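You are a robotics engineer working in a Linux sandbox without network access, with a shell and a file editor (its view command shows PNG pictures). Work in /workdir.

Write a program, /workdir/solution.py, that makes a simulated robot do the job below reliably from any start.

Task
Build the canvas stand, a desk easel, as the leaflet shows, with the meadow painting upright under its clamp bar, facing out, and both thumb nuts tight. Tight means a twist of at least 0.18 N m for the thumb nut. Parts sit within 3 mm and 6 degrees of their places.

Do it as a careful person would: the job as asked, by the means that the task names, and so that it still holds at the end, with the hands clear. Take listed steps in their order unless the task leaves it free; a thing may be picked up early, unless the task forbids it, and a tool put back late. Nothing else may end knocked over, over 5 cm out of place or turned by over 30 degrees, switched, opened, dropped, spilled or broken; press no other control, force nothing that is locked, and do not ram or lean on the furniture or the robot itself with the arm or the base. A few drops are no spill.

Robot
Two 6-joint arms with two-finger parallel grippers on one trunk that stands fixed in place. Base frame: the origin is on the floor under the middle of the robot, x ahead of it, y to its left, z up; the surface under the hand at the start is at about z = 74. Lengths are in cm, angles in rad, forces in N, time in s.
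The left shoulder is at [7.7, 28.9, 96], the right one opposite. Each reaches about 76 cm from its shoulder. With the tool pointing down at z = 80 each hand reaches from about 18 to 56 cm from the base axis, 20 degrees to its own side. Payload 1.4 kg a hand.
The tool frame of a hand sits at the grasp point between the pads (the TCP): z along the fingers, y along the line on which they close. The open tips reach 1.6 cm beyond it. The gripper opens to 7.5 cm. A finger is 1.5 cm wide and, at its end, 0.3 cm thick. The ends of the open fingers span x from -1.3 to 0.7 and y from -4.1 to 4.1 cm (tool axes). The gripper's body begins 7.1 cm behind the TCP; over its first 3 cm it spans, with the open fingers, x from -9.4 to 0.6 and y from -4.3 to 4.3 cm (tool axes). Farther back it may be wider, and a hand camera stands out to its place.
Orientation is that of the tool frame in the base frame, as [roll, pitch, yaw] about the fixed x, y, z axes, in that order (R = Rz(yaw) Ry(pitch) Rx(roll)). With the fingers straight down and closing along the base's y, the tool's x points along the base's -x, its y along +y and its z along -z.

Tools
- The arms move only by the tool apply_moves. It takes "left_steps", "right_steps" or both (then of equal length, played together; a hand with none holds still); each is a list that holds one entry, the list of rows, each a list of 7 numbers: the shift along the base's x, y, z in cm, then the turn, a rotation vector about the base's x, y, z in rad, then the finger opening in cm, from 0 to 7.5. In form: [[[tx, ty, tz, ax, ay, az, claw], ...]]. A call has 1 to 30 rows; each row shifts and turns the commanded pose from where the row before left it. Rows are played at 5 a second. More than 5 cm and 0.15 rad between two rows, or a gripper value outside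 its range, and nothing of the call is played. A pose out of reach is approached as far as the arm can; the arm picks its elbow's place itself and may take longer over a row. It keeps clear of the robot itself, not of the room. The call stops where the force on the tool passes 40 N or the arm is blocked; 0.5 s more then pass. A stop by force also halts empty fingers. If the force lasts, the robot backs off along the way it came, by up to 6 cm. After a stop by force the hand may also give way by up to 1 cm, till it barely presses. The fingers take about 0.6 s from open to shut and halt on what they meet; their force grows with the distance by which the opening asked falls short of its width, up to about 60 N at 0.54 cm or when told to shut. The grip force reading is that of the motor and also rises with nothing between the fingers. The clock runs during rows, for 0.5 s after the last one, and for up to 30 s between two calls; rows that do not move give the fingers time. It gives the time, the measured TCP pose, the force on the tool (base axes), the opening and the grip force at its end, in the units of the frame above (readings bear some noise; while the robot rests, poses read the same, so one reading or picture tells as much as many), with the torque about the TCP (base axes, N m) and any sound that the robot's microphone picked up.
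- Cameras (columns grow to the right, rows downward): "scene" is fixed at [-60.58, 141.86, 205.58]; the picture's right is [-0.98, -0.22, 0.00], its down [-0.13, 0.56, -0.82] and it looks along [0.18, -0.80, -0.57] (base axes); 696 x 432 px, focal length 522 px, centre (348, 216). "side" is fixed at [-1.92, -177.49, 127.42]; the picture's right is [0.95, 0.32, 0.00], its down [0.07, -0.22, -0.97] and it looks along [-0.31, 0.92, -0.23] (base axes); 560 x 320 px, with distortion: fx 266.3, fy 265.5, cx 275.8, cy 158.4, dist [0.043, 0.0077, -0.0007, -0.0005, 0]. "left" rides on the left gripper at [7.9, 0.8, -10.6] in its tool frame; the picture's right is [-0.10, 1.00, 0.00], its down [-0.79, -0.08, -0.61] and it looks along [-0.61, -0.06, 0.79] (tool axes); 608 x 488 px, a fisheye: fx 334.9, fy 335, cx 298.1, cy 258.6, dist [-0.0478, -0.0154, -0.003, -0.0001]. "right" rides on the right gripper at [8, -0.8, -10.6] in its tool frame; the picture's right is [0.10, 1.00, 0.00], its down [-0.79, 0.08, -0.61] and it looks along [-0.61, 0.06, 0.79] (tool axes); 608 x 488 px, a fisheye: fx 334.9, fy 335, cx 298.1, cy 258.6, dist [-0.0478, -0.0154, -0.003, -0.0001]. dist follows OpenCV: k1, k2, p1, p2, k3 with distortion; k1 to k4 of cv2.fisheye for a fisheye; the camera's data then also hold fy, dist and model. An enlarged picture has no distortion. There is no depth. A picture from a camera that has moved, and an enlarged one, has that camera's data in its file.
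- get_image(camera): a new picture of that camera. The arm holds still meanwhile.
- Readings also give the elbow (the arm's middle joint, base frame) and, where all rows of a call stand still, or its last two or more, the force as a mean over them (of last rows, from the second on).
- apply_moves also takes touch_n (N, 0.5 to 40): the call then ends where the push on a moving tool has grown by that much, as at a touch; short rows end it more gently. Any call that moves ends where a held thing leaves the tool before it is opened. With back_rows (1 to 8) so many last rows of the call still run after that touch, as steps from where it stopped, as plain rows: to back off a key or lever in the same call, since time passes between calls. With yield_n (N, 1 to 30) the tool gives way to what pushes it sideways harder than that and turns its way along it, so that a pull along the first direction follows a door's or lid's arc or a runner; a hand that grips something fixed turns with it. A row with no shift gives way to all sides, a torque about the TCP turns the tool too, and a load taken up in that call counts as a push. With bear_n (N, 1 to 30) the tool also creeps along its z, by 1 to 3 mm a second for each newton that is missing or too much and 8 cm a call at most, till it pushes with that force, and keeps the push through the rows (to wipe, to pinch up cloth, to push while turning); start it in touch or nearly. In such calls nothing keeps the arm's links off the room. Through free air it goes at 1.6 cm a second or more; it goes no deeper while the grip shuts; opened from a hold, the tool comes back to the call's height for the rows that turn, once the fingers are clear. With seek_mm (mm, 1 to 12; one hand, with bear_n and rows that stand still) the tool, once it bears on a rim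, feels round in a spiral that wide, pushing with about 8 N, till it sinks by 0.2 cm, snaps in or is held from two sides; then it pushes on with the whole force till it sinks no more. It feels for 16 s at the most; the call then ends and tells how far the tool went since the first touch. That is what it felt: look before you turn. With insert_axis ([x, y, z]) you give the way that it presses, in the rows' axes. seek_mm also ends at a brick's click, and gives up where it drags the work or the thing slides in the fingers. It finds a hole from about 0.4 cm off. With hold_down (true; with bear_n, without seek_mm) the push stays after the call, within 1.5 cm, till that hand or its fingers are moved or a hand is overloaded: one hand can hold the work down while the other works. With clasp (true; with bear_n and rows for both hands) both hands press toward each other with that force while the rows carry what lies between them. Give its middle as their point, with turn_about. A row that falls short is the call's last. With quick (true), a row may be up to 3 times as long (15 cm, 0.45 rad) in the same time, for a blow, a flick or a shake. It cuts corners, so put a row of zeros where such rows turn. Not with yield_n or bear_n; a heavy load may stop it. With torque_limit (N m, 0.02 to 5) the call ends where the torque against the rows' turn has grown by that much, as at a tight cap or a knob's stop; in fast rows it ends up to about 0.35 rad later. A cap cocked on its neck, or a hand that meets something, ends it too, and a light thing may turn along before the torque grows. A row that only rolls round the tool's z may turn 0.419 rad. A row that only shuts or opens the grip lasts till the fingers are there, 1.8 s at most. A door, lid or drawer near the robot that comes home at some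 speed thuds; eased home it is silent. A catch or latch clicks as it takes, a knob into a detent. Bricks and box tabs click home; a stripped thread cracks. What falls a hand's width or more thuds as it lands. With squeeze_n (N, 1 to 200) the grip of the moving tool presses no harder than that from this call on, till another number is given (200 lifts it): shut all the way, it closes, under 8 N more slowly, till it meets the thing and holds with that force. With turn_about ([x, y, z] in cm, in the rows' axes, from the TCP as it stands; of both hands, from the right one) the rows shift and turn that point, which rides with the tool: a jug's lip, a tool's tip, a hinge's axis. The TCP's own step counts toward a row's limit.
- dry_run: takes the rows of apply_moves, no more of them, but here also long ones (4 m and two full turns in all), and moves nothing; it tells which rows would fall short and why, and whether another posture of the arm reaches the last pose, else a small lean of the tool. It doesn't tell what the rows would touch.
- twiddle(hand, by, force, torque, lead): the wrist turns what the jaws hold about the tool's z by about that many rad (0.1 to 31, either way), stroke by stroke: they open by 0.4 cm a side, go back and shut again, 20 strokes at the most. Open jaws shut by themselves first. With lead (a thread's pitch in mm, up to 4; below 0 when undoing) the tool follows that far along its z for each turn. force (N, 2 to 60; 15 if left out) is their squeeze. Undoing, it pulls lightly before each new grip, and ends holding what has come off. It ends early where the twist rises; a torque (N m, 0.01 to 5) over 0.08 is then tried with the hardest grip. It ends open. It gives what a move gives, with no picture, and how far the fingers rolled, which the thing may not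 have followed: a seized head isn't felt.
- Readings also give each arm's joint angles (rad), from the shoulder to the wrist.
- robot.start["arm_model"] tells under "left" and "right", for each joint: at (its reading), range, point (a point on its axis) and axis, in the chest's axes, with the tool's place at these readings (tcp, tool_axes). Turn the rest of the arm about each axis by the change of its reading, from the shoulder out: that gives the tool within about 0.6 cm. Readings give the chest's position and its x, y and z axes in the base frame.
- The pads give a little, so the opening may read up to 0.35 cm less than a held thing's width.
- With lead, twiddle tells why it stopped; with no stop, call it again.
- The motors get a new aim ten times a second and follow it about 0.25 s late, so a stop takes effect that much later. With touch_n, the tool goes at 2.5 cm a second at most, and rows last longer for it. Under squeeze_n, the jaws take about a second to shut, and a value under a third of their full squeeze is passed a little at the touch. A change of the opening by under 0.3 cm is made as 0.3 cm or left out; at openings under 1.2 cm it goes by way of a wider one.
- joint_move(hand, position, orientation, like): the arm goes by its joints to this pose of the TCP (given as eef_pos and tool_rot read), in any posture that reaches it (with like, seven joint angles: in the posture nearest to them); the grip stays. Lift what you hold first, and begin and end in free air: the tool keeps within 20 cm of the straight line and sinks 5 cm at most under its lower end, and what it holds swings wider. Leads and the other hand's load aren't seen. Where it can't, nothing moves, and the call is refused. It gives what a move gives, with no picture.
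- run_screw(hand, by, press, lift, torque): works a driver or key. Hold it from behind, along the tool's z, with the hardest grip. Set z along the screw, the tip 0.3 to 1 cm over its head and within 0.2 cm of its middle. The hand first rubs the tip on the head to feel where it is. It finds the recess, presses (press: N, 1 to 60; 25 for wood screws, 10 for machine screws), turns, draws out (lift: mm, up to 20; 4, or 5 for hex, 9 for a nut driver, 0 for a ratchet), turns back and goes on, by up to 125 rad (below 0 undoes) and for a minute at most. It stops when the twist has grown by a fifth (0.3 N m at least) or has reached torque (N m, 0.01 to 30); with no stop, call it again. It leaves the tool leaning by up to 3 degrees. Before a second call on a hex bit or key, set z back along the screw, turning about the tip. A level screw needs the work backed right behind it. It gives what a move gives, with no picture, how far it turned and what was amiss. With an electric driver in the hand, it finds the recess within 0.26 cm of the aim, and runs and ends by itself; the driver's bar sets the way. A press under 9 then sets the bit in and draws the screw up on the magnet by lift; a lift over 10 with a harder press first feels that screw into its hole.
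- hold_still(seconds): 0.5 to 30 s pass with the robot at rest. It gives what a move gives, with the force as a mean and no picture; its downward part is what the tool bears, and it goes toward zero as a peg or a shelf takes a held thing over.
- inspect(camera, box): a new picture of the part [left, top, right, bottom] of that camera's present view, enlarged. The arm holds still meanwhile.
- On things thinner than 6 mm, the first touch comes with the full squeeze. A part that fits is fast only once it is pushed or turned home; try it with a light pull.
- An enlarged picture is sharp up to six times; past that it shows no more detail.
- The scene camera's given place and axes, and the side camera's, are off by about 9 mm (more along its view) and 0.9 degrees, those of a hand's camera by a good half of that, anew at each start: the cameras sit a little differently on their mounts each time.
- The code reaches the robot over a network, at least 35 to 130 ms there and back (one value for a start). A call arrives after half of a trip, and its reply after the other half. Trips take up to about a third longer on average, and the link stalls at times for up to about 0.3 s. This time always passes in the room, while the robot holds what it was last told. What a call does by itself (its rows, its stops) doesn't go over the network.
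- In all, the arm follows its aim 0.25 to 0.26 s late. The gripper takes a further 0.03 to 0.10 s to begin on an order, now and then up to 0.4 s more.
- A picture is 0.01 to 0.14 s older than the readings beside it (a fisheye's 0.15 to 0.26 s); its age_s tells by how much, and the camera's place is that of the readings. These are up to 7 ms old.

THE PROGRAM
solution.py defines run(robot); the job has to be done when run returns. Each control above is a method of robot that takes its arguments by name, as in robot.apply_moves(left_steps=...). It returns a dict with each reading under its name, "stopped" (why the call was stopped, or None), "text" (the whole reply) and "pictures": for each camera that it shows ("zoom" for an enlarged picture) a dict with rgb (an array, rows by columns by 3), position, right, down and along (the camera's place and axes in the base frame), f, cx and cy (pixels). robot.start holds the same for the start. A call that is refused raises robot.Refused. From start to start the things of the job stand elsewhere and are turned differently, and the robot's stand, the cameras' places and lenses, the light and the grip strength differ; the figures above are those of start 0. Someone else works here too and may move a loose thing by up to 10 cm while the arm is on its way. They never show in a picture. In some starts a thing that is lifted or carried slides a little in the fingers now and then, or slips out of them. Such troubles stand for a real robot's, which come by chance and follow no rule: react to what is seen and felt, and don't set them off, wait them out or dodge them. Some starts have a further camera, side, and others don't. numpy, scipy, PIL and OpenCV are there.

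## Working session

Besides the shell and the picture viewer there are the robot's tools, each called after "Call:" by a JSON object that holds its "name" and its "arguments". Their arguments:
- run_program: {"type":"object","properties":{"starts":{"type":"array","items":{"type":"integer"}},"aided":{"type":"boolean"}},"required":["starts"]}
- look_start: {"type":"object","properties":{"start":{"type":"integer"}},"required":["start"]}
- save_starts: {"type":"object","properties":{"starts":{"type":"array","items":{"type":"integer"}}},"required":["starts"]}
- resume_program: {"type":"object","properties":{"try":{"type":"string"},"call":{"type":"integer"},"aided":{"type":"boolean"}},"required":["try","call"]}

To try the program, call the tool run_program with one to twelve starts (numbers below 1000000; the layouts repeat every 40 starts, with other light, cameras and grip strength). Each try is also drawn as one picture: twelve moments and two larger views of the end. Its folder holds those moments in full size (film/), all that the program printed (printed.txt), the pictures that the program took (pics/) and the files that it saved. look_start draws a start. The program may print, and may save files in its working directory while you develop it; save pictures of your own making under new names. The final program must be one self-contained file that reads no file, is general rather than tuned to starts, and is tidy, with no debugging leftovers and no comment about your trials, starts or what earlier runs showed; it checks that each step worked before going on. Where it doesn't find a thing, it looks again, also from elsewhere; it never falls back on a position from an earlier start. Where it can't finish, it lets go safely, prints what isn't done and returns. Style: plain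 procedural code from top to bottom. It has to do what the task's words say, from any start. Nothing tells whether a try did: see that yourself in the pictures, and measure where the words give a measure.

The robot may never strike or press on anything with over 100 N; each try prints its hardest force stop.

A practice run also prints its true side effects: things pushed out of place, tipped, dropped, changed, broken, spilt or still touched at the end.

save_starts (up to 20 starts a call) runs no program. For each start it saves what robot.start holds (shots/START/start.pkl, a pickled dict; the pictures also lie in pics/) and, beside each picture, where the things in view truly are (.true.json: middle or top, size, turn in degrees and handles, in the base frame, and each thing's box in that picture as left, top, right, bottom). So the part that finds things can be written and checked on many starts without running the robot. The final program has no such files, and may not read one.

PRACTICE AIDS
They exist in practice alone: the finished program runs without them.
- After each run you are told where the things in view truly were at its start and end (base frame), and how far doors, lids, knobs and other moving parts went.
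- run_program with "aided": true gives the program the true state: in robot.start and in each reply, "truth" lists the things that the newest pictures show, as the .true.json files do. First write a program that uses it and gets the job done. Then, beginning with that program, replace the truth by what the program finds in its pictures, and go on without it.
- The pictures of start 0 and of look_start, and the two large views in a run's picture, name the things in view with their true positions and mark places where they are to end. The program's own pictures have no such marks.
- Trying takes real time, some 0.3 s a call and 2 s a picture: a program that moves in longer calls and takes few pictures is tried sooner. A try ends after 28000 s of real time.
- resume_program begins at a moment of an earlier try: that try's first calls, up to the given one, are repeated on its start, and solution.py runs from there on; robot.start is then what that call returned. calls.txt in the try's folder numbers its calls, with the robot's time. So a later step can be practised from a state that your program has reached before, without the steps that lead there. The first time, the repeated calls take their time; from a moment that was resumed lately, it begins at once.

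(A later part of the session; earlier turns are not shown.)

```bash
cd /workdir; cat src/8_steps.py
```

```text
# ------------------------------------------------------------------------------------ finding things

def gaze(hand, eye, target, roll):
    """Tool poses that put the hand's camera at the eye with the target in the free part of its picture."""
    outward = unit((eye - S.arm[hand].root[:3, 3]) * (1, 1, 0))
    return aimed(eye, target - eye, -Z - outward) @ turn(2, roll) @ turn(1, 0.28) @ at(*-S.arm[hand].mount[:3, 3])


def look(hand, focus=None, radius=None):
    """Take a picture and update the belief.  A thing that is missing from its place is searched for."""
    pic = snap(hand, focus, radius)
    pic.shares = absorb(pic)
    for name, share in pic.shares.items():
        thing = S.things[name]
        if share > GOOD + 0.1:
            thing.trust = min(thing.trust + 1, 2)
        elif share < 0.3 and thing.parent == "table" and focus is None and shown_share(pic, name) > (0.2 if children(name) else 0.5):
            thing.trust -= 1 + (share < 0.12)
            if thing.trust < 0 and not children(name):
                forget(name)
    for pair in (UPRIGHTS, NUTS):
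        if set(pair) <= set(S.things) and length(middle_of(pair[0]) - middle_of(pair[1])) < 1.3:
            forget(max(pair, key=lambda name: S.things[name].parent == "table"))
    if focus is None:
        chart_table(pic)
        search(pic, [name for name in KINDS if name not in S.things or S.things[name].trust <= 0])
    return pic


def search(pic, names):
    for name in names:
        if name != "rest":
            discover(pic, name)
        elif "painting" in S.things and "painting" not in S.handled:
            settle(pic, name, [where("painting") @ at(z=-REST_FLOOR)])


def viewpoints(hand, points, distances, heights, busy):
    """Postures, best first, from which a hand's camera sees the points while the other arm is in the busy postures."""
    count, focus = 2500, points.mean(0)
    bearing, height, far, roll = S.random.uniform(*zip((-PI, PI), heights, distances, (-1.5, 1.5)), (count, 4)).T
    eyes = focus + far[:, None] * np.stack([np.cos(bearing) * np.cos(height), np.sin(bearing) * np.cos(height), np.sin(height)], -1)
    joints, room = reach(hand, gaze(hand, eyes, focus, roll))
    keep = np.nonzero(room > 0.12)[0][:400]
    keep = keep[arm_gap(hand, joints[keep], S.arm[hand].opening, layout()) > 2.6]
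    keep = keep[mutual_gap(hand, joints[keep], busy) > 4.5]
    balls, solids, scores = ball_centres(OTHER[hand], busy[0], S.arm[OTHER[hand]].opening), scenery(S.x), []
    for eye in eyes[keep]:
        sight = unit(points - eye)
        ahead = np.minimum((balls - eye) @ sight.T, length(points - eye))
        covered = (length(eye + ahead[..., None] * sight - balls[:, None]) < BALL_RADII[:, None] + 0.2).any(0)
        scores.append(np.mean(~covered & ~hidden(solids, eye, points - 1.5 * sight)))
    return joints[keep], eyes[keep], np.array(scores) + 0.1 * np.minimum(room[keep], 0.3)


def go_to_best(hand, postures, scores):
    """Move to the best posture that has a free way; tells whether there was one."""
    for k in np.argsort(-scores)[:4]:
        way = route(hand, postures[k])
        if way is not None:
            follow(hand, way, 1.3)
            return True
    return False


def view(place, nearest=25):
    """Look at a place from above, with a hand that is free; from a smaller distance the look is a slanting one."""
    for hand in sorted(HANDS, key=lambda hand: -SIDE[hand] * place[1] + S.random.normal(0, 12)):
        if not children(hand):
            set_claw(hand, 7.5)
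            points = np.maximum(place, (0, -99, TABLE_Z + 1.5)) + S.random.uniform(-4, 4, (12, 3)) * (1, 1, 0)
            postures, eyes, scores = viewpoints(hand, points, (nearest, 2 * nearest), (0.6, 0.06 * nearest), true_joints(OTHER[hand])[None])
            if go_to_best(hand, postures, scores + S.random.uniform(0, 0.3, len(scores)) - length(eyes - place) / 40 * (nearest < 25)):
                return look(hand)
    return None


def find(name):
    """See to it that a thing's place is known, looking from more and more places.
    A close look tells which way up a thing lies that may have tumbled."""
    looks = 0
    for attempt in range(26):
        if name in S.things and name in S.tumbled and looks < 6:
            looks += 1
            pic = view(middle_of(name), min(15 + form_of(name).reach / 2, 24))
            if pic and discover(pic, name):
                S.tumbled.remove(name)
                S.things[name].trust = 2
        elif name in S.things and S.things[name].trust > 0:
            return
        elif name in S.things:
            view(middle_of(name))
        elif name in S.last_seen and attempt < 5:
            view(np.append(S.random.normal(S.last_seen[name].pose[:2, 3], 3 * attempt), TABLE_Z))
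        else:
            view(np.array([(68, 36, 54)[attempt % 3], (-30, 0, 30, -45, -12, 15, 45)[attempt % 7], TABLE_Z]))
    raise Trouble(f"the {name} was not found")


def survey():
    """Look over the table from several sides with each hand, to find the things and to learn the arms' errors."""
    for hand in HANDS:
        pic = prepare(hand, S.robot.start["pictures"][hand])
        commit(*fit(pic, [hand], S.x, (28, 20, 14, 9, 6, 4, 3, 2))[:2])
        follow(hand, [true_joints(hand) - (0, 0.15, 0.05, 0, 0, 0)])
    views = (((20, 14, 113), (50, 5), 0), ((22, 30, 116), (68, 20), 0), ((26, 44, 110), (44, 36), 0.1),
             ((36, 26, 116), (45, 5), 1.0), ((28, 0, 108), (48, -12), -0.6), ((34, 8, 114), (52, 16), -1.3),
             ((20, 22, 100), (58, 0), 0.4))
    for hand in HANDS:
        go_to_best(OTHER[hand], [HOME[OTHER[hand]]], np.zeros(1))
        for eye, target, roll in views:
            mirror = np.array([1, SIDE[hand], 1])
            joints = reach(hand, gaze(hand, eye * mirror, (*target, TABLE_Z) * mirror, roll * SIDE[hand]))[0]
            if go_to_best(hand, [np.clip(joints, JOINT_LOW + 0.12, JOINT_HIGH - 0.12)], np.zeros(1)):
                look(hand)


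# ------------------------------------------------------------------------------------ handling things

def holder(name):
    """The hand that holds a thing, or None."""
    return S.things[name].parent if name in S.things and S.things[name].parent in HANDS else None


def tool_for(name, T):
    """The tool pose that brings a held thing to T."""
    return T @ inv(S.things[name].pose)


def close_on(hand, name, twin, k, tip=0.0):
    """Bring the open fingers round a thing by sight and close them, with its grip number k."""
    grips, resting = GRIPS[KINDS[name]], not holder(name)
    grip, width = grips.pose[k], grips.width[k]
    retwin(name, form_of(name).twins[twin])
    planned = tipping(where(name), grip, tip, 0)
    away = backed(planned, 5, 0.8 * resting)
    S.shunned[hand].append(reach(hand, planned)[0])  # taken back below, if all goes well
    set_claw(hand, width + PLAY + 3 * tip)
    travel(hand, reach(hand, away)[0])
    for distance in (0.8, 0):
        share = look(hand).shares.get(name, 1)
        goal = tipping(where(name), grip, tip, 0) if name in S.things else EYE
        far, angle = apart(goal, planned)
        if max(far / 1.5, angle / 0.2) > (1 if resting else 2) or (share < 0.35 and distance and resting):
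            if name in S.things:
                S.things[name].trust = min(S.things[name].trust, int(share > GOOD))
            glide(hand, away, tries=1)
            raise Trouble(f"the {name} is not where it was")
        if glide(hand, backed(goal, distance, 0.8 * resting), tip=PAD) > 0.9:
            glide(hand, away, tries=1)
            raise Trouble(f"the {hand} hand does not get to the {name}")
    S.handled.add(name)
    T = where(name)
    for share in (0.2, 0.4, 0.6, 0.8, 1) if tip else ():
        S.arm[hand].claw = width + 0.9 + 3.2 * tip * (1 - share)
        straight(hand, tipping(T, grip, tip, share), 0.15)
    set_claw(hand, 0, SQUEEZE.get(KINDS[name], 200))
    if not -0.5 < S.arm[hand].opening - width < 0.3:
        set_claw(hand, width + PLAY + 3 * tip)
        loosen(name, slack(name))
        glide(hand, away, tries=1)
        look(hand)
        raise Trouble(f"the fingers did not close on the {name}")
    offset = step_of(inv(where(hand)) @ where(name) @ grip) * (0, 1, 0, 1, 0, 1) * (tip == 0)
    put(name, hand, where(hand) @ nudge(offset) @ inv(grip), np.zeros((6, 6)))
    S.arm[hand].hold = S.arm[hand].opening
    S.shunned[hand].pop()
    loosen(name, slack(name) / 4 + shifted(spread(0.025, 0.05), grip))


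def take(hand, name, way, k):
    """Pick a thing up; way is the number of its twin turn or, for the painting, of the angle of tipping."""
    if name == "painting":
        close_on(hand, name, 0, k, TIPS[way])
        glide(hand, tool_for(name, where(name) @ at(z=4.5)), 0.2, tries=1)
    else:
        close_on(hand, name, way, k)
        glide(hand, at(z=4.5) @ where(hand), tries=1)
    look(hand)


def hand_over(name, T, twin, k):
    """Hold a thing out at T and take it with the other hand."""
    giver = holder(name)
    travel(giver, reach(giver, tool_for(name, T))[0])
    look(giver)
    close_on(OTHER[giver], name, twin, k)
    set_claw(giver, S.arm[giver].opening + PLAY)
    glide(giver, where(giver) @ at(z=-5), tries=1)
    look(OTHER[giver])


def let_go(name, parent, T, covariance):
    """Open the fingers, leave the thing at T to its new parent and draw the hand back."""
    hand = holder(name)
    put(name, parent, T, covariance)
    set_claw(hand, S.arm[hand].opening + RELEASE + 0.1)
    glide(hand, backed(where(hand), 5), tries=1)
    return look(hand)


def put_down(name, spot):
    """Set a held thing on the table."""
    hand = holder(name)
    spot = spot @ form_of(name).twins[table_cost(hand, name, spot, layout(), present_grip(name)).argmin()]
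    travel(hand, reach(hand, tool_for(name, at(z=4.5) @ spot))[0])
    for height in (0.8, 0):
        look(hand)
        if height and thing_gap(name, spot[None], layout())[0] < 0.5:
            raise Trouble(f"the place for the {name} is taken")
        glide(hand, tool_for(name, at(z=height) @ spot), 0.3, tries=1 + (height > 0))
    lie = at(*(middle_of(name) - placed(spot, form_of(name).middle[None])[0])[:2]) @ spot
    if form_of(name).round and lie[2, 2] < 0.99:
        S.tumbled.add(name)
    let_go(name, "table", lie, table_spread(lie, 0.05, 0.4))


SETTLING = 0.2  # a hand cannot give a round thing a full quarter turn at the table; this much it settles by itself


def free_spots(name, world):
    """Random poses in which a thing could lie on the table, clear of everything else."""
    form, count = form_of(name), 6000
    x, y, yaw = S.random.uniform((22, -58, -PI), (66, 58, PI), (count, 3)).T
    if name == "base":
        x[::4], y[::4] = S.random.normal(S.site[:2, 3], 2.5, (count // 4, 2)).T
    lies = np.array(form.lies)[np.maximum(S.random.integers(-2 * len(form.lies), len(form.lies), count), 0)]
    if form.round:
        lies = np.array([on_table(form, way) for way in turn(0, np.array([0, 0, SETTLING, PI / 2, PI / 2 + SETTLING]))])[np.arange(count) % 5]
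    spots = at(x, y) @ turn(2, yaw) @ lies
    spots = spots[table_margin(placed(spots, form.skin[::9])).min(-1) > (-2 if name == "base" else 0.5)]
    for other in world:
        spots = spots[gap_to(*other, placed(spots, form.skin[::9])) > 1.5]
    return spots[thing_gap(name, spots, world) > 1.5][:150 if form.round else 500]


def cheapest(name, spots, world, options):
    """For each spot the least cost at which one of the hands' grips can be used there, and that hand and grip."""
    totals, choices = [np.full((len(spots), 1), np.inf)], [(None, 0)]
    for hand, grips in options.items():
        if len(grips.cost) and len(spots):
            totals.append(table_cost(hand, name, spots, world, grips).min(1) + grips.cost)
            choices += [(hand, k) for k in grips.number]
    totals = np.hstack(totals)
    return totals.min(1), [choices[k] for k in totals.argmin(1)]


def plan_move(name, offered, wanted):
    """Where on the table to put a thing, held with an offered grip, so that a wanted or at least a better grip
    can be taken.  Returns the cost, the hand, its grip number and the spot."""
    world, form, grips = layout(name), form_of(name), GRIPS[KINDS[name]]
    later = world + (stand_before(name, S.site) if name != "base" else [])
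    spots, offered = free_spots(name, later), {hand: few(offered[hand], 0, 18 + 12 * form.round) for hand in offered}
    usual = on_table(form, turn(0, SETTLING)) if form.round else form.lies[0]
    fit_for_it = np.isfinite([table_cost(hand, name, at(36, 30 * SIDE[hand]) @ usual, [], grips) for hand in HANDS]).any((0, 1))
    asked = {hand: few(grips, np.where(fit_for_it, np.minimum(wanted[hand], 5 if form.round else np.inf), np.inf), 16 + 8 * form.round)
             for hand in HANDS}
    handy = (8 + 6 * (1 - (spots @ inv(form.lies[0]))[:, 2, 2]) + 0.1 * length(spots[:, :2, 3] - (36, 0))
             + 0.4 * (HORIZON - thing_gap(name, spots, later)))
    for now, then, keep in ((None, None, 150 if form.round else 60), (world, later, 1)):
        first, choices = cheapest(name, spots, now, offered)
        total = first + np.minimum(cheapest(name, spots, then, asked)[0], handy) + 0.1 * (HORIZON - thing_gap(name, spots, later))
        total += 2 * (np.abs(spots[:, 2, :3]).max(1) < 0.99)
        order = np.argsort(total)[:min(keep, np.isfinite(total).sum())]
        if not len(order):
            return (np.inf,)
        spots, handy, choice = spots[order], handy[order], choices[order[0]]
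    return total.min(), *choice, spots[0]


def pick_costs(name, world):
    """For each hand the cost of picking the thing up where it is, for each way and grip."""
    grips, T = GRIPS[KINDS[name]], where(name)
    luck = S.random.uniform(0, 0.03 + 0.15 * S.setbacks, len(grips.cost))
    return {hand: luck + (tipping_cost(hand, T, world, grips) if name == "painting" else table_cost(hand, name, T, world, grips))
            for hand in HANDS}


def can_take(name, world):
    return min(picks.min() for picks in pick_costs(name, world).values()) < np.inf


def can_pass(name):
    return KINDS[name] not in ("base", "nut", "cup")


def by_either_hand(name, wanted):
    """Costs of grips that are wanted or from which the thing can be passed on to a wanted one."""
    grips, costs = GRIPS[KINDS[name]], dict(wanted)
    for hand in HANDS if can_pass(name) else ():
        asked = few(grips, wanted[OTHER[hand]], 24)
        if len(asked.cost):
            costs[hand] = np.minimum(costs[hand], 1.5 + pass_costs(name, hand, grips, asked).min((1, 2)))
    return costs


def next_move(name, offered, wanted):
    """The best way on for a thing that is not held with a wanted grip: (cost, hand, grip number, action, arguments)."""
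    grips, plans = GRIPS[KINDS[name]], []
    for steps in range(3 if name == "painting" else 2):
        wanted = by_either_hand(name, wanted) if steps else wanted
        for hand in offered if can_pass(name) else ():
            cost, *plan = plan_handover(name, hand, offered[hand], few(grips, wanted[OTHER[hand]], 100))
            plans += [(cost, hand, plan[0], hand_over, plan[1:])] if plan else []
        if steps and name != "painting":
            cost, *plan = plan_move(name, offered, wanted)
            plans += [(cost + 0.5, *plan[:2], put_down, plan[2:])] if plan else []
        if plans:
            return min(plans, key=lambda plan: plan[0])
    return (np.inf,)


def wanted_grips(name, use):
    """For each hand the cost of each grip for a use; use(hand, grips) gives it for each twin turn and grip."""
    wanted = {hand: use(hand, GRIPS[KINDS[name]]).min(0) for hand in HANDS}
    if min(costs.min() for costs in wanted.values()) == np.inf:
        raise Trouble(f"no grip brings the {name} to its place")
    return wanted


def change_grip(name, use):
    """Pass a held thing to the other hand or put it down, as a step toward a grip that suits its use."""
    cost, *plan = next_move(name, {holder(name): present_grip(name)}, wanted_grips(name, use))
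    if not plan:
        raise Trouble(f"no other grip was found for the {name}")
    plan[2](name, *plan[3])


def pick_up(name, use):
    """Take a thing with a grip that suits its use or leads to one that does; failing that, slide it nearer."""
    find(name)
    grips, wanted, picks = GRIPS[KINDS[name]], wanted_grips(name, use), pick_costs(name, layout(name))
    best = min(((picks[hand].min(0) + grips.cost + wanted[hand])[k], hand, k) for hand in HANDS for k in range(len(grips.cost)))
    if best[0] > 2.5:
        cost, *plan = next_move(name, {hand: few(grips, picks[hand].min(0), 100) for hand in HANDS}, wanted)
        best = (cost, *plan[:2]) if cost + 0.7 < best[0] else best
    if best[0] < np.inf:
        take(best[1], name, picks[best[1]][:, best[2]].argmin(), best[2])
    elif not bring_in(name):
        raise Trouble(f"the {name} is out of reach")


def fetch(name, use):
    """Get a thing into a hand with a grip that suits its use."""
    for _ in range(14):
        if not holder(name):
            pick_up(name, use)
        elif use(holder(name), present_grip(name)).min() == np.inf:
            change_grip(name, use)
        else:
            return
    raise Trouble(f"no suitable grip was found for the {name}")


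def fingertip_poses(name, count):
    """Random tool poses from which the shut fingers can slide a thing, and for each the way that it drives the thing.
    The fingers hook over an edge or, driving it no way in particular, press on its top.  Either would tip a round
    thing over, so that is pushed with their flank."""
    solid, half = where(name) @ form_of(name).poses[0], form_of(name).half[0]
    bearing, tilt, roll = S.random.uniform((-PI, 0, -PI), (PI, 1.35, PI), (count, 3)).T
    poses = turn(2, bearing) @ turn(1, PI - tilt) @ turn(2, roll)
    if form_of(name).round:
        poses = poses[np.abs(poses[:, 2, 0]) < 0.4]
        drives = unit(poses[:, :3, 0] * (1, 1, 0))
        spots, level = solid[:3, 3] + 1.2 * poses[:, :3, 2] - (half[0] + 1.5) * drives, TABLE_Z + 0.9
    else:
        sides = np.vstack([np.eye(3), -np.eye(3)])[S.random.integers(6, size=count)]
        drives = -rotated(solid, sides) * (1, 1, 0)
        spots = np.where(sides, sides * (half + 1.2), np.maximum(half - 2.7, 0) * S.random.uniform(-1, 1, (count, 3)))
        spots, level = placed(solid, spots), solid[2, 3] + np.abs(solid[2, :3]) @ half
    tips = placed(poses, gripper_points(0)[:6])
    poses[:, :3, 3] = spots - tips.mean(1)
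    poses[:, 2, 3] = level - tips[..., 2].min(1) + HAND_BALLS[0, 3]
    return poses, drives


def slides(name):
    """Shifts along which a thing can be slid over the table, and the cost of each for taking the thing afterwards."""
    form, T, world = form_of(name), where(name), layout(name)
    far, heading = S.random.uniform((3, -PI), (26, PI), (900, 2)).T
    shifts = at(far * np.cos(heading), far * np.sin(heading))
    margins = table_margin(placed(np.concatenate([T[None], shifts @ T]), form.skin[::9])).min(-1)
    shifts = shifts[(margins[1:] > min(margins[0] - 0.3, 1)) & (length((shifts @ T)[:, :2, 3] - (30, 0)) < 42)]
    for share in np.linspace(0.1, 1, 10):
        gaps = thing_gap(name, (EYE + share * (shifts - EYE)) @ T, world)
        shifts = shifts[gaps > min(thing_gap(name, T[None], world)[0] - 0.2, 1)]
    shifts, grips = shifts[:120], few(GRIPS[KINDS[name]], 0, 300)
    picks = cheapest(name, (EYE + 0.85 * (shifts - EYE)) @ T, world, {hand: grips for hand in HANDS})[0]
    remote = 4 + 0.1 * length((shifts @ T)[:, :2, 3] - (40, 0)) + S.random.uniform(0, 0.5, len(shifts))
    risk = (0.1 if form.round else 0.03) * length(shifts[:, :3, 3])
    return shifts, np.minimum(picks, remote) + risk - 0.1 * thing_gap(name, shifts @ T, world)


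def plan_drag(name):
    """How best to slide a thing to where it can be taken: the cost, the hand, its pose and the shift."""
    (shifts, costs), best = slides(name), (np.inf,)
    for hand in HANDS:
        poses, drives = fingertip_poses(name, 90000)
        some = np.nonzero(reach(hand, poses)[1] > 0.06)[0][:2000]
        poses, drives, driven = poses[some], drives[some], length(drives[some]) > 0.5
        cost = path_cost(hand, np.stack([at(z=0.8) @ poses, at(z=4) @ poses]), 0, layout(), 0.35) + 0.6 * poses[:, 2, 2]
        for k in np.argsort(costs)[:60]:
            askew = (1 - drives @ unit(shifts[k][:3, 3])) * (14 if form_of(name).round else 4)
            rough = costs[k] + cost + np.where(driven, np.where(askew < 0.7, askew, np.inf), 2)
            order = np.argsort(rough)[:min(40, (rough < best[0]).sum())]
            if len(order):
                way = np.array([between(EYE, shifts[k], share) for share in (0, 0.25, 0.5, 0.75, 1)] + [at(z=4) @ shifts[k]])
                total = rough[order] + path_cost(hand, way[:, None] @ at(z=0.3 - 0.9 * driven[order]) @ poses[order], 0, layout(name), 0.35)
                best = min(best, (total.min(), hand, poses[order[total.argmin()]], shifts[k]), key=lambda plan: plan[0])
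    return best


def drag(name, hand, touch, shift):
    """Slide a thing that no grip reaches a stretch of its way with the fingertips, unless they drop off it."""
    before, press = middle_of(name), dict(bear_n=(7 if name == "base" else 2) + min(S.setbacks, 3), insert_axis=[0, 0, -1])
    travel(OTHER[hand], HOME[OTHER[hand]])
    set_claw(hand, 2.5)
    travel(hand, reach(hand, at(z=4) @ touch)[0])
    if look(hand).shares.get(name, 1) < 0.35 or name not in S.things or length(middle_of(name) - before) > 1.5:
        return
    set_claw(hand, 0)
    glide(hand, at(*(middle_of(name) - before + 0.1 * Z)) @ touch, 0.3, tries=2)
    stopped, slid = play(hand, np.tile(np.r_[0.06 * unit(shift[:3, 3]), ZERO], (15, 1)), **press), np.zeros(2)
    start = where(hand)
    for _ in range(3):
        left = shift[:2, 3] - slid
        if not stopped and length(left) > 1 and where(hand)[2, 3] > start[2, 3] - 0.8:
            stopped = straight(hand, at(*unit(left) * min(length(left), 4.5)) @ where(hand), 0.15, **press)
            slid = (where(hand) - start)[:2, 3]
            dbg('   slid',slid,round(where(hand)[2, 3]-start[2, 3],2),S.reply[hand+'_ft_force'])
    after = at(*slid) @ where(name)
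    put(name, "table", after, table_spread(after, 0.3, 2))
    S.things[name].trust = 0
    S.handled.add(name)
    S.tumbled.add(name)
    for _ in range(4):
        if where(hand)[2, 3] < start[2, 3] + 4:
            straight(hand, at(z=start[2, 3] + 5.5 - where(hand)[2, 3]) @ where(hand))
    set_claw(hand, 2.5)
    look(hand)


def bring_in(name, worth=np.inf):
    """Slide a thing that cannot be taken toward a better place, if a plan costs less than this.  Tells whether it did."""
    cost, *plan = plan_drag(name)
    if cost < worth:
        drag(name, *plan)
    return cost < worth


def set_aside(name):
    """Leave a part that is held on the table."""
    hand = holder(name)
    if hand:
        cost, *plan = plan_move(name, {hand: present_grip(name)}, {hand: 0 for hand in HANDS})
        if not plan:
            raise Trouble(f"no place was found for the {name}")
        put_down(name, plan[2])


# ------------------------------------------------------------------------------------ the building site

FIXED = ("leaflet", "painting", "rest")


def mounting_costs(name, site, world):
    return {hand: seat_cost(hand, name, site, world, GRIPS[KINDS[name]]).min(0) for hand in HANDS}


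def loose_parts():
    return [name for name in SEATS if name != "painting" and name in S.things and S.things[name].parent == "table"]


def in_the_way(name, sites):
    return thing_gap("base", sites, [(form_of(name), where(name))]) < 1.6


def remote(name):
    """Whether a thing could not be taken even if all other parts were out of the way."""
    return not can_take(name, layout(*(part for part in KINDS if part not in FIXED)))


def choose_site():
    """A pose for the base where the arms can reach every seat, the studs above all."""
    x, y, swing, side = grid(np.arange(38, 51, 1.5), np.arange(10, 29, 2), (-0.12, 0, 0.12, 0.25, 0.4), (1, -1))
    sites = at(x, side * y, TABLE_Z) @ turn(2, PI / 2 - side * swing)
    fixed = [(form_of(name), where(name)) for name in FIXED if name in S.things]
    gap, margin = thing_gap("base", sites, fixed), table_margin(placed(sites, form_of("base").skin[::3])).min(-1)
    rough = 0.25 * (HORIZON - gap) + 0.4 * np.maximum(1 - margin, 0) + np.where((gap > 0.8) & (margin > -4), 0, np.inf)
    for name in loose_parts():
        rough += in_the_way(name, sites) * (0.5 + S.setbacks * S.random.uniform(0, 1))
        if remote(name):
            shoulder = min((S.arm[hand].root[:3, 3] for hand in HANDS), key=lambda place: length(place - middle_of(name)))
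            aside = np.cross(unit((middle_of(name) - shoulder) * (1, 1, 0)), sites[:, :3, 3] - shoulder)[:, 2]
            rough += 0.5 * np.maximum(17 - np.abs(aside), 0)
    axial = few(GRIPS["nut"], np.where(GRIPS["nut"].pose[:, 2, 2] < -0.99, 0, np.inf), 1)
    for k in np.nonzero(np.isfinite(rough))[0]:
        rough[k] += sum(seat_cost(HANDS[int(side[k] < 0)], nut, sites[k], None, axial).min() for nut in ("nut 1", "nut 2"))
    best = (np.inf, None)
    for k in [k for s in (1, -1) for k in np.argsort(np.where(side == s, rough, np.inf))[:10:2] if np.isfinite(rough[k])]:
        cost = rough[k]
        for name in SEATS:
            world = fixed[:1 if name == "painting" else 3] + stand_before(name, sites[k])
            wanted = mounting_costs(name, sites[k], world)
            cost += min((wanted[hand] + GRIPS[KINDS[name]].cost).min() for hand in HANDS)
            if name == "painting":
                cost += min(8, *(picks.min() for picks in pick_costs(name, world).values()))
        best = min(best, (cost, k), key=lambda option: option[0])
    if best[1] is None:
        raise Trouble("there is no room to build the stand within reach")
    return sites[best[1]]


def shut_in(name):
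    """Whether a part can be picked up now but no longer once the stand is at its site."""
    return can_take(name, layout(name)) and not can_take(name, layout(name, "base") + stand_before(name, S.site))


def clear_site():
    """Move aside what lies on the site or would be shut in behind the stand."""
    for _ in range(14):
        for name in SEATS:
            find(name)
        names = [name for name in loose_parts() if in_the_way(name, S.site[None])[0] or shut_in(name)]
        if not names:
            return
        for name in names:
            picks = pick_costs(name, layout(name))
            wanted = by_either_hand(name, mounting_costs(name, S.site, stand_before(name, S.site)))
            cost, *plan = plan_move(name, {hand: few(GRIPS[KINDS[name]], picks[hand].min(0)) for hand in HANDS}, wanted)
            if plan:
                hand, k, spot = plan
                take(hand, name, picks[hand][:, k].argmin(), k)
                put_down(name, spot)
                break
        else:
            break
    if any(in_the_way(name, S.site[None])[0] for name in loose_parts()):
        S.site = None
        raise Trouble("the place for the base could not be cleared")


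def gather():
    """While nothing tall is in the way, bring in the remote parts for which one slide will do."""
    for name in loose_parts():
        for _ in range(3):
            if not (remote(name) and bring_in(name, 4)):
                break
            find(name)


def place_base():
    """Set the base at a site where the stand can be built."""
    for name in SEATS:
        set_aside(name)
    if holder("base") and any(in_the_way(name, S.site[None])[0] for name in loose_parts()):
        set_aside("base")
    if not holder("base"):
        for name in ("base", *SEATS):
            find(name)
        for _ in range(3):
            if not can_take("base", layout("base")) and bring_in("base"):
                find("base")
        gather()
        if S.site is None:
            S.site = choose_site()
        clear_site()
    fetch("base", lambda hand, grips: table_cost(hand, "base", S.site, layout("base"), grips))
    put_down("base", S.site)
```

```bash
cd /workdir; cat src/6b_grips.py src/7_motion.py
```

```text
# ------------------------------------------------------------------------------------ grips

HAND_GAP = 2.5
PLAY, RELEASE = 1.8, 1.2  # the fingers open this much wider than a thing, to take it and to leave it
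SQUEEZE = {"nut": 30, "cup": 15, "painting": 30}
ALL_ROUND = np.arange(24) * PI / 12
FROM_ABOVE = PI + np.arange(8) * PI / 18


def grips_across(axis, width, anchors, angles=ALL_ROUND, aside=PAD[0]):
    """Tool poses that close along one axis of a thing, with the pads' tips at the anchors."""
    k, angle, spin = grid(range(len(anchors[0])), angles, (0, PI))
    across = (turn(2, -PI / 2), EYE, turn(0, PI / 2))[axis]
    poses = at(*np.array(anchors)[:, k]) @ across @ turn(1, angle) @ turn(2, spin) @ at(-aside, 0, -PAD[2])
    return poses, np.full(len(poses), float(width))


def with_raised(form, poses, width):
    """Adds the same grips raised as far as the table demands, for each way the thing can lie."""
    T = np.array(form.lies)[:, None] @ poses
    height = placed(T, gripper_points(width + PLAY))[..., 2] - (BALL_RADII + BALL_SLACK - FLOOR_CREDIT)[:len(HAND_BALLS)]
    lift = TABLE_Z + 0.45 - height.min(-1)
    keep = (np.abs(T[..., 2, 1]) < 0.1) & (lift > 0.05) & (lift < 1.3)
    raised = inv(np.array(form.lies))[:, None] @ at(z=lift) @ T
    return np.concatenate([poses, raised[keep]]), np.r_[width, np.broadcast_to(width, keep.shape)[keep]]


def grip_set(kind, weight, *groups):
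    """All grips of a thing that give the pads enough hold, each with a cost for its weakness."""
    form, squeeze = SHAPES[kind], SQUEEZE.get(kind, 55)
    poses, width = with_raised(form, *(np.concatenate(parts) for parts in zip(*groups)))
    x, z = grid(np.arange(-1.1, 0.6, 0.2), np.arange(-1.1, 1.6, 0.2))
    pad = np.stack([x, 0 * x, z], -1)
    touch = np.ones((len(poses), len(pad)), bool)
    for side in (-1, 1):
        points = placed(poses @ at(y=side * (width / 2 - 0.15)), pad)
        touch &= depth_to(form.poses, form.half, form.corner, points).min(-2) < 0
    count = touch.sum(1) + 1e-9
    centre = touch @ pad / count[:, None]
    radius = (touch * length(pad - centre[:, None])).sum(1) / count + 1e-3
    lever = length((placed(inv(poses), form.middle[None])[:, 0] - centre) * (1, 0, 1))
    cost = 10 / count + weight * lever / (radius * squeeze)
    palm = gap_to(form, EYE, placed(poses, gripper_points(np.minimum(width + PLAY, 7.5))), HAND_BALLS[:, 3])
    keep = (count > (9 if kind == "nut" else 15)) & (cost < 1.8) & (palm > 0.6)
    return SimpleNamespace(pose=poses[keep], width=width[keep], cost=cost[keep], least=0.35,
                           number=np.arange(keep.sum()))


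def bar_grips(kind, weight, places):
    form = SHAPES[kind]
    (_, wide, thick), (_, y, z) = 2 * form.half[0], form.poses[0][:3, 3]
    return grip_set(kind, weight, grips_across(1, wide, grid(places, [y], [z])), grips_across(2, thick, grid(places, [y], [z])))


def all_grips():
    socket_tops = placed(RISE, np.array([[-6, 0, -2.2], [6, 0, -2.2]])).T
    return {
        "base": grip_set("base", 4, grips_across(0, 3.6, socket_tops)),
        "upright": grip_set("upright", 0.25, grips_across(0, 2.0, grid([0], [0], (6, 8, 10.5))),
                            grips_across(0, 1.4, grid([0], [0], (14, 19))), grips_across(1, 1.2, grid([0], [0], (8, 15)))),
        "ledge": bar_grips("ledge", 1.0, (-8.8, -7.8, -4, 0, 4, 7.8, 8.8)),
        "back rail": bar_grips("back rail", 0.45, (0, 3.5, 5.5, 6.7)),
        "clamp bar": bar_grips("clamp bar", 0.8, (-6.7, -4, 0, 4, 6.7)),
        "head rail": bar_grips("head rail", 0.3, (0, 3.5, 6.7)),
        "nut": grip_set("nut", 0.3, grips_across(1, 2.6, grid([0], [0], [1.1]), FROM_ABOVE, 0),
                        grips_across(1, 2.6, grid([0], [0], [0.9]), np.radians([0, 40, 48, 90, 138]), 0)),
        "cup": grip_set("cup", 0.3, grips_across(1, 3.7, grid([0], [0], (2.1, 3)), ALL_ROUND[:13])),
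        "painting": grip_set("painting", 0.8, grips_across(1, 1.6, grid((-7, -3, 0, 3, 7), [0], (10.9, 11.7))),
                             grips_across(1, 1.6, grid((-7.5, 7.5), [0], (5.5, 8.5))), grips_across(1, 1.6, grid((-4, 4), [0], [1.6]))),
    }


GRIPS = all_grips()


def few(grips, extra, count=None):
    """A varied handful of the cheapest grips, with an extra cost added."""
    cost = grips.cost + extra
    k = np.argsort(cost + S.random.uniform(0, 0.6, len(cost)))[:np.isfinite(cost).sum()][:count]
    return SimpleNamespace(pose=grips.pose[k], width=grips.width[k], cost=cost[k], least=grips.least, number=grips.number[k])


def present_grip(name):
    """The grip that a hand has on a thing; it is judged less strictly than one that is only planned."""
    return SimpleNamespace(pose=inv(S.things[name].pose)[None], width=np.array([S.arm[S.things[name].parent].opening]),
                           cost=np.zeros(1), least=0.02, number=np.zeros(1, int))


def backed(T, distance, upward=0.8):
    """Tool poses drawn back and up from a grip, in the plane of the fingers."""
    y, z = T[..., :3, 1], T[..., :3, 2]
    return at(*np.moveaxis(distance * unit(upward * (Z - y * y[..., 2:]) - z), -1, 0)) @ T


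def path_cost(hand, poses, opening, world, least):
    """Cost of taking the tool through each column of poses; infinite where it cannot go.
    Without a world only the arm's reach is judged."""
    joints, room = reach(hand, poses)
    room = np.where(np.abs(np.diff(joints, axis=0)).max(0).max(-1) < 1.2, room.min(0), 0)
    cost = np.where(room > least / 6, 0.08 / np.maximum(room, 0.05), np.inf)
    for posture in S.shunned[hand]:
        cost += 1.5 * (np.abs(joints[0] - posture).max(-1) < 0.25)
    opening = np.broadcast_to(np.minimum(opening, 7.5), cost.shape)
    for station in joints if world is not None else ():
        left = np.argwhere(np.isfinite(cost))
        for some in (tuple(left[first:first + 400].T) for first in range(0, len(left), 400)):
            gap = arm_gap(hand, station[some], opening[some], world)
            cost[some] += np.where(gap > least, 0.3 / len(joints) / np.maximum(gap, 0.3), np.inf)
    return cost


def table_cost(hand, name, T, world, grips):
    """Cost of picking up or putting down a thing at T, for each twin turn and grip."""
    poses = T[..., None, None, :, :] @ form_of(name).twins[:, None] @ grips.pose
    level, cost = np.abs(poses[..., 2, 1]) < 0.15, np.full(poses.shape[:-2], np.inf)
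    poses, width = poses[level], np.broadcast_to(grips.width, level.shape)[level]
    cost[level] = path_cost(hand, np.stack([poses, backed(poses, 5), at(z=4.5) @ poses]), width + PLAY, world, grips.least)
    return cost


TIPS = np.arange(8) * 0.14


def tipping(T, grip, angle, share):
    """Tool poses that tip the painting, standing at T, toward the robot by an angle while the fingers close.
    The hand keeps its own tilt; the painting turns about the near edge of its rest until the two agree."""
    facing = np.sign(T[0, 1])
    hinge, pads = at(0, -3 * facing, -REST_FLOOR), at(*np.moveaxis(placed(grip, PAD[None])[..., 0, :], -1, 0))
    return (T @ hinge @ turn(0, facing * angle * share) @ inv(hinge)
            @ pads @ turn(0, facing * angle * (1 - share)) @ inv(pads) @ grip)


def tipping_cost(hand, T, world, grips):
    """Cost of taking the painting out of its rest, for each angle of tipping and grip."""
    first, last = (tipping(T, grips.pose, TIPS[:, None], share) for share in (0, 1))
    poses = np.stack([first, backed(first, 5), last, last @ inv(grips.pose) @ at(z=4.5) @ grips.pose])
    cost = path_cost(hand, poses, grips.width + PLAY + 3 * TIPS[:, None], world, grips.least)
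    from_above = (grips.pose[:, 2, 2] < -0.8) & (grips.pose[:, 2, 3] > 11)
    return cost + np.where(from_above | (TIPS[:, None] == 0), 2.5 * TIPS[:, None], np.inf)


def seat_path(name):
    """Poses, relative to its seat, that a part passes on its way there; the first is the seat itself."""
    entry = SEATS[name][1][0]
    if KINDS[name] == "nut":
        return at(z=[THREAD, THREAD, 1, 1.2, entry + 1]) @ turn(2, np.array([0, -0.9, 0, 0.9, 0]))
    return at(y=-2.5 * (name == "painting") * np.array([0, 0, 1]), z=[0, entry / 2, entry + 3])


def seat_cost(hand, name, base, world, grips):
    """Cost of mounting a part on the base, for each twin turn and grip."""
    path = (base @ SEATS[name][0] @ seat_path(name))[:, None, None] @ form_of(name).twins[:, None] @ grips.pose
    screwed = KINDS[name] == "nut"
    cost = path_cost(hand, np.concatenate([backed(path[:1], 2 if screwed else 5), path]), grips.width + RELEASE, world, grips.least)
    lever = np.abs(placed(grips.pose, PAD[None])[:, 0, 0]) * (name in BARS)
    unfit = (screwed & (grips.pose[:, 2, 2] > -0.99)) | (lever * (name == "head rail") > 4.5)
    return cost + np.where(unfit, np.inf, (0.15 + 0.15 * S.setbacks) * lever)


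def hands_gap(mine, my_width, theirs, their_width):
    """About how far apart two hands stay with these grips, as one comes in and the other leaves."""
    some = slice(len(HAND_BALLS) - 1, 0, -3)
    a, b = ([placed(poses @ at(z=back), gripper_points(width + PLAY)[..., some, :]) for back in (0, -5)]
            for poses, width in ((mine, my_width), (theirs, their_width)))
    return np.minimum.reduce([balls_gap(a[i], HAND_BALLS[some, 3], b[j], HAND_BALLS[some, 3])
                              for i, j in ((0, 0), (0, 1), (1, 0))]) - 0.5


def air_poses(name, count):
    """Random poses of a thing in the air between the arms."""
    poses = at(*S.random.uniform((26, -28, 88), (54, 28, 118), (count, 3)).T)
    poses[:, :3, :3] = Rotation.from_quat(S.random.normal(size=(count, 4))).as_matrix()
    return poses @ at(*-form_of(name).middle)


def pass_costs(name, giver, offered, asked):
    """Rough cost of passing a thing on, for each offered grip, twin turn and asked grip."""
    poses, theirs = air_poses(name, 1200), form_of(name).twins[:, None] @ asked.pose
    reached = np.array([reach(OTHER[giver], T @ theirs)[1] > 0.13 for T in poses[:, None, None]], np.float32)
    costs = np.full((len(offered.cost), *theirs.shape[:2]), np.inf)
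    for k, (grip, width) in enumerate(zip(offered.pose, offered.width)):
        shared = reached[reach(giver, poses @ grip)[1] > 0.13].sum(0) + 1e-3
        gap = hands_gap(grip, width, theirs, asked.width)
        costs[k] = np.where((gap > HAND_GAP) & (shared > 1), 1 / np.maximum(gap, 1) + 2 / np.sqrt(shared), np.inf)
    return costs + asked.cost


def plan_handover(name, giver, offered, asked):
    """Where in the air the other hand can take a thing over.  Returns the cost, the giver's grip number,
    the thing's pose, and the twin turn and grip number of the taker."""
    if not len(offered.cost) or not len(asked.cost):
        return (np.inf,)
    form, taker, world, poses = form_of(name), OTHER[giver], layout(name), air_poses(name, 4000)
    costs = pass_costs(name, giver, offered, asked) + offered.cost[:, None, None]
    order = np.argsort(costs + S.random.uniform(0, 0.7, costs.shape), None)[:min(20, np.isfinite(costs).sum())]
    if not len(order):
        return (np.inf,)
    a, twin, b = np.unravel_index(order, costs.shape)
    mine, theirs = (np.stack([grips, grips @ at(z=-5)]) for grips in (offered.pose[a], form.twins[twin] @ asked.pose[b]))
    total = costs[a, twin, b] + sum(path_cost(hand, poses[:, None] @ way[:, None], 0, None, 0.7)
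                                    for hand, way in ((giver, mine), (taker, theirs)))
    for p, k in zip(*np.unravel_index(np.argsort(total, None)[:min(150, np.isfinite(total).sum())], total.shape)):
        my_joints, their_joints = reach(giver, poses[p] @ mine[:, k])[0], reach(taker, poses[p] @ theirs[:, k])[0]
        my_opening, their_opening = offered.width[a[k]] + PLAY, asked.width[b[k]] + PLAY
        gaps = balls_gap(ball_centres(giver, my_joints[:, None], my_opening), BALL_RADII,
                         ball_centres(taker, their_joints, their_opening), BALL_RADII)
        if min(gaps.min(), arm_gap(giver, my_joints, my_opening, world).min(), arm_gap(taker, their_joints, their_opening, world).min(),
               thing_gap(name, poses[p][None], world)[0], placed(poses[p], form.skin)[:, 2].min() - TABLE_Z - 3) > HAND_GAP:
            return total[p, k], offered.number[a[k]], poses[p], twin[k], asked.number[b[k]]
    return (np.inf,)


# ------------------------------------------------------------------------------------ moving and looking

def note(reply):
    S.reply = reply
    for hand in HANDS:
        if hand + "_joint angles" in reply:
            note_joints(hand, read_joints(reply, hand))
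            S.arm[hand].opening = reply[hand + "_grip_width"]
    return reply


def check_holds():
    for hand in HANDS:
        for name in children(hand):
            if S.arm[hand].opening < S.arm[hand].hold - 0.6:
                forget(name)
                raise Trouble(f"the {name} left the fingers")


def play(hand, steps, **options):
    """Play rows of shift and turn.  Returns why they were cut short, or None."""
    rows = [[float(v) for v in (*step, S.arm[hand].claw)] for step in steps]
    for first in range(0, len(rows), 30):
        reply = note(S.robot.apply_moves(**{hand + "_steps": [rows[first:first + 30]]}, **options))
        stopped = reply["stopped"] or ("the arm touched something" if "leant on" in reply["text"] else None)
        if stopped and children(hand):
            note(S.robot.hold_still(seconds=0.5))
        check_holds()
        if stopped:
            return stopped
    return None


def follow(hand, path, pace=1.0, **options):
    """Move through true joint waypoints, counted from where the arm is; pace 1 is 3 cm a row."""
    arm, path = S.arm[hand], np.vstack([true_joints(hand), path])
    way = np.vstack([np.linspace(a, b, int(np.abs(b - a).max() / 0.01) + 2) for a, b in zip(path, path[1:])])
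    way += arm.joints - path[0]
    poses = arm_frames(arm.root, way)[-1]
    far, angle = apart(poses[:-1], poses[1:])
    swings = np.abs(np.diff(way, axis=0))
    swings[:, 2] *= np.interp(way[1:, 2], (0.8, 1.4), (3, 1))  # a stretched elbow follows late
    effort = np.r_[0, np.cumsum(np.maximum.reduce([far / 3, angle / 0.1, swings.max(1) / 0.12]))]
    count = int(effort[-1] / pace) + 1
    speeds = np.r_[0.4, 0.7, np.ones(count - 1), 0.6, 0.3] if count > 3 else np.ones(count)
    marks = np.r_[0, np.cumsum(speeds)] / speeds.sum() * effort[-1]
    poses = arm_frames(arm.root, np.stack([np.interp(marks, effort, angles) for angles in way.T], 1))[-1]
    steps = np.hstack([np.diff(poses[:, :3, 3], axis=0), step_of(poses[1:] @ inv(poses[:-1]))[:, :3]])
    return play(hand, np.vstack([steps, np.zeros((1 + (count > 3), 6))]), **options)


def straight(hand, goal, pace=0.5, start=None, **options):
    """One straight move of the tool toward a true pose, reckoned from where it is or from a given start."""
    start = where(hand) if start is None else start
    far, angle = apart(start, goal)
    joints, room = reach(hand, between(start, goal, np.linspace(0, 1, int(max(far, 20 * angle)) + 2)))
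    if room.min() < min(room[0], 0) - 0.06:
        raise Trouble(f"the {hand} hand cannot reach there")
    return follow(hand, joints[1:] - joints[0] + true_joints(hand), pace, **options)


def glide(hand, goal, pace=0.5, within=0.15, tries=3, tip=ZERO):
    """Move straight to a pose and trim what the soft joints leave over; tip is the point that counts."""
    for _ in range(tries):
        stopped = straight(hand, goal, pace)
        far, angle = apart(where(hand) @ at(*tip), goal @ at(*tip))
        if stopped:
            raise Trouble(f"the {hand} hand was stopped: {stopped}")
        if far < within and angle < 0.003 + within / 12:
            break
    return far


def travel(hand, goal, pace=1.0):
    """Go to true joint angles by a free way; the other arm makes room if it has to."""
    other = OTHER[hand]
    for attempt in range(4):
        blocked = mutual_gap(hand, np.linspace(true_joints(hand), goal, 12), true_joints(other)).min() < 5
        crossed = SIDE[hand] * (true_frames(hand, goal)[-1] - where(other))[1, 3] < 0
        if (blocked or crossed or attempt) and not children(other) and np.abs(true_joints(other) - HOME[other]).max() > 0.2:
            way = route(other, HOME[other])
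            if way is not None:
                follow(other, way, 1.3)
        way = route(hand, goal, 2.5 if attempt < 2 else 1.2)
        if way is not None:
            stopped = follow(hand, way, pace if children(hand) else 1.3)
            for name in children(hand):
                loosen(name, slack(name) / 4)
            if np.abs(true_joints(hand) - goal).max() < 0.12:
                return
            if stopped:
                raise Trouble(f"the {hand} hand was stopped: {stopped}")
    raise Trouble(f"no free way was found for the {hand} hand")


def set_claw(hand, opening, squeeze=200):
    S.arm[hand].claw = float(np.clip(opening, 0, 7.5))
    play(hand, np.zeros((1, 6)), squeeze_n=squeeze)


def snap(hand, focus=None, radius=None):
    """A picture from a hand's camera; with a focus, an enlarged one of the ball round that point."""
    if focus is None:
        return prepare(hand, S.robot.get_image(camera=hand)["pictures"][hand])
    lens, seen = S.robot.start["pictures"][hand], placed(inv(camera_chain(hand, S.x)[0]), focus[None])[0]
    half = int(np.clip(lens["f"] * radius / length(seen), 50, 200))
    u, v = np.clip(project(lens, seen), half, np.array(lens["rgb"].shape[1::-1]) - half - 1).astype(int).tolist()
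    return prepare(hand, S.robot.inspect(camera=hand, box=[u - half, v - half, u + half, v + half])["pictures"]["zoom"])


def chart_table(pic):
    """Add what a picture shows of the table top to its map."""
    seen = placed(inv(camera_chain(pic.hand, S.x)[0]), S.floor)
    spots = cell(pic, project(pic.lens, seen))
    shown = (pic.cover[spots] > 100) & (seen[:, 2] > 0) & ~claimed(pic, S.things)[spots]
    S.grey_votes += shown * (pic.odds[0][spots] - 0.6)


def table_margin(points):
    """How far points lie inside the table's outline."""
    top = cv2.morphologyEx((S.grey_votes > 0.1).reshape(MAP_CELLS).astype(np.uint8), cv2.MORPH_OPEN, np.ones((5, 5)))
    patch = cv2.connectedComponents(top)[1].ravel()
    inside = S.floor[np.isin(patch, patch[(patch > 0) & (np.abs(S.floor[:, :2] - (50, 0)) < (12, 45)).all(1)]), :2]
    corners = cv2.convexHull(inside.astype(np.float32))[:, 0]
    inward = unit(np.roll(corners, -1, 0) - corners)[:, ::-1] * (-1, 1)
    return (points[..., :2] @ inward.T - dot(corners, inward)).min(-1)


MAP_CELLS = (85, 151)
```

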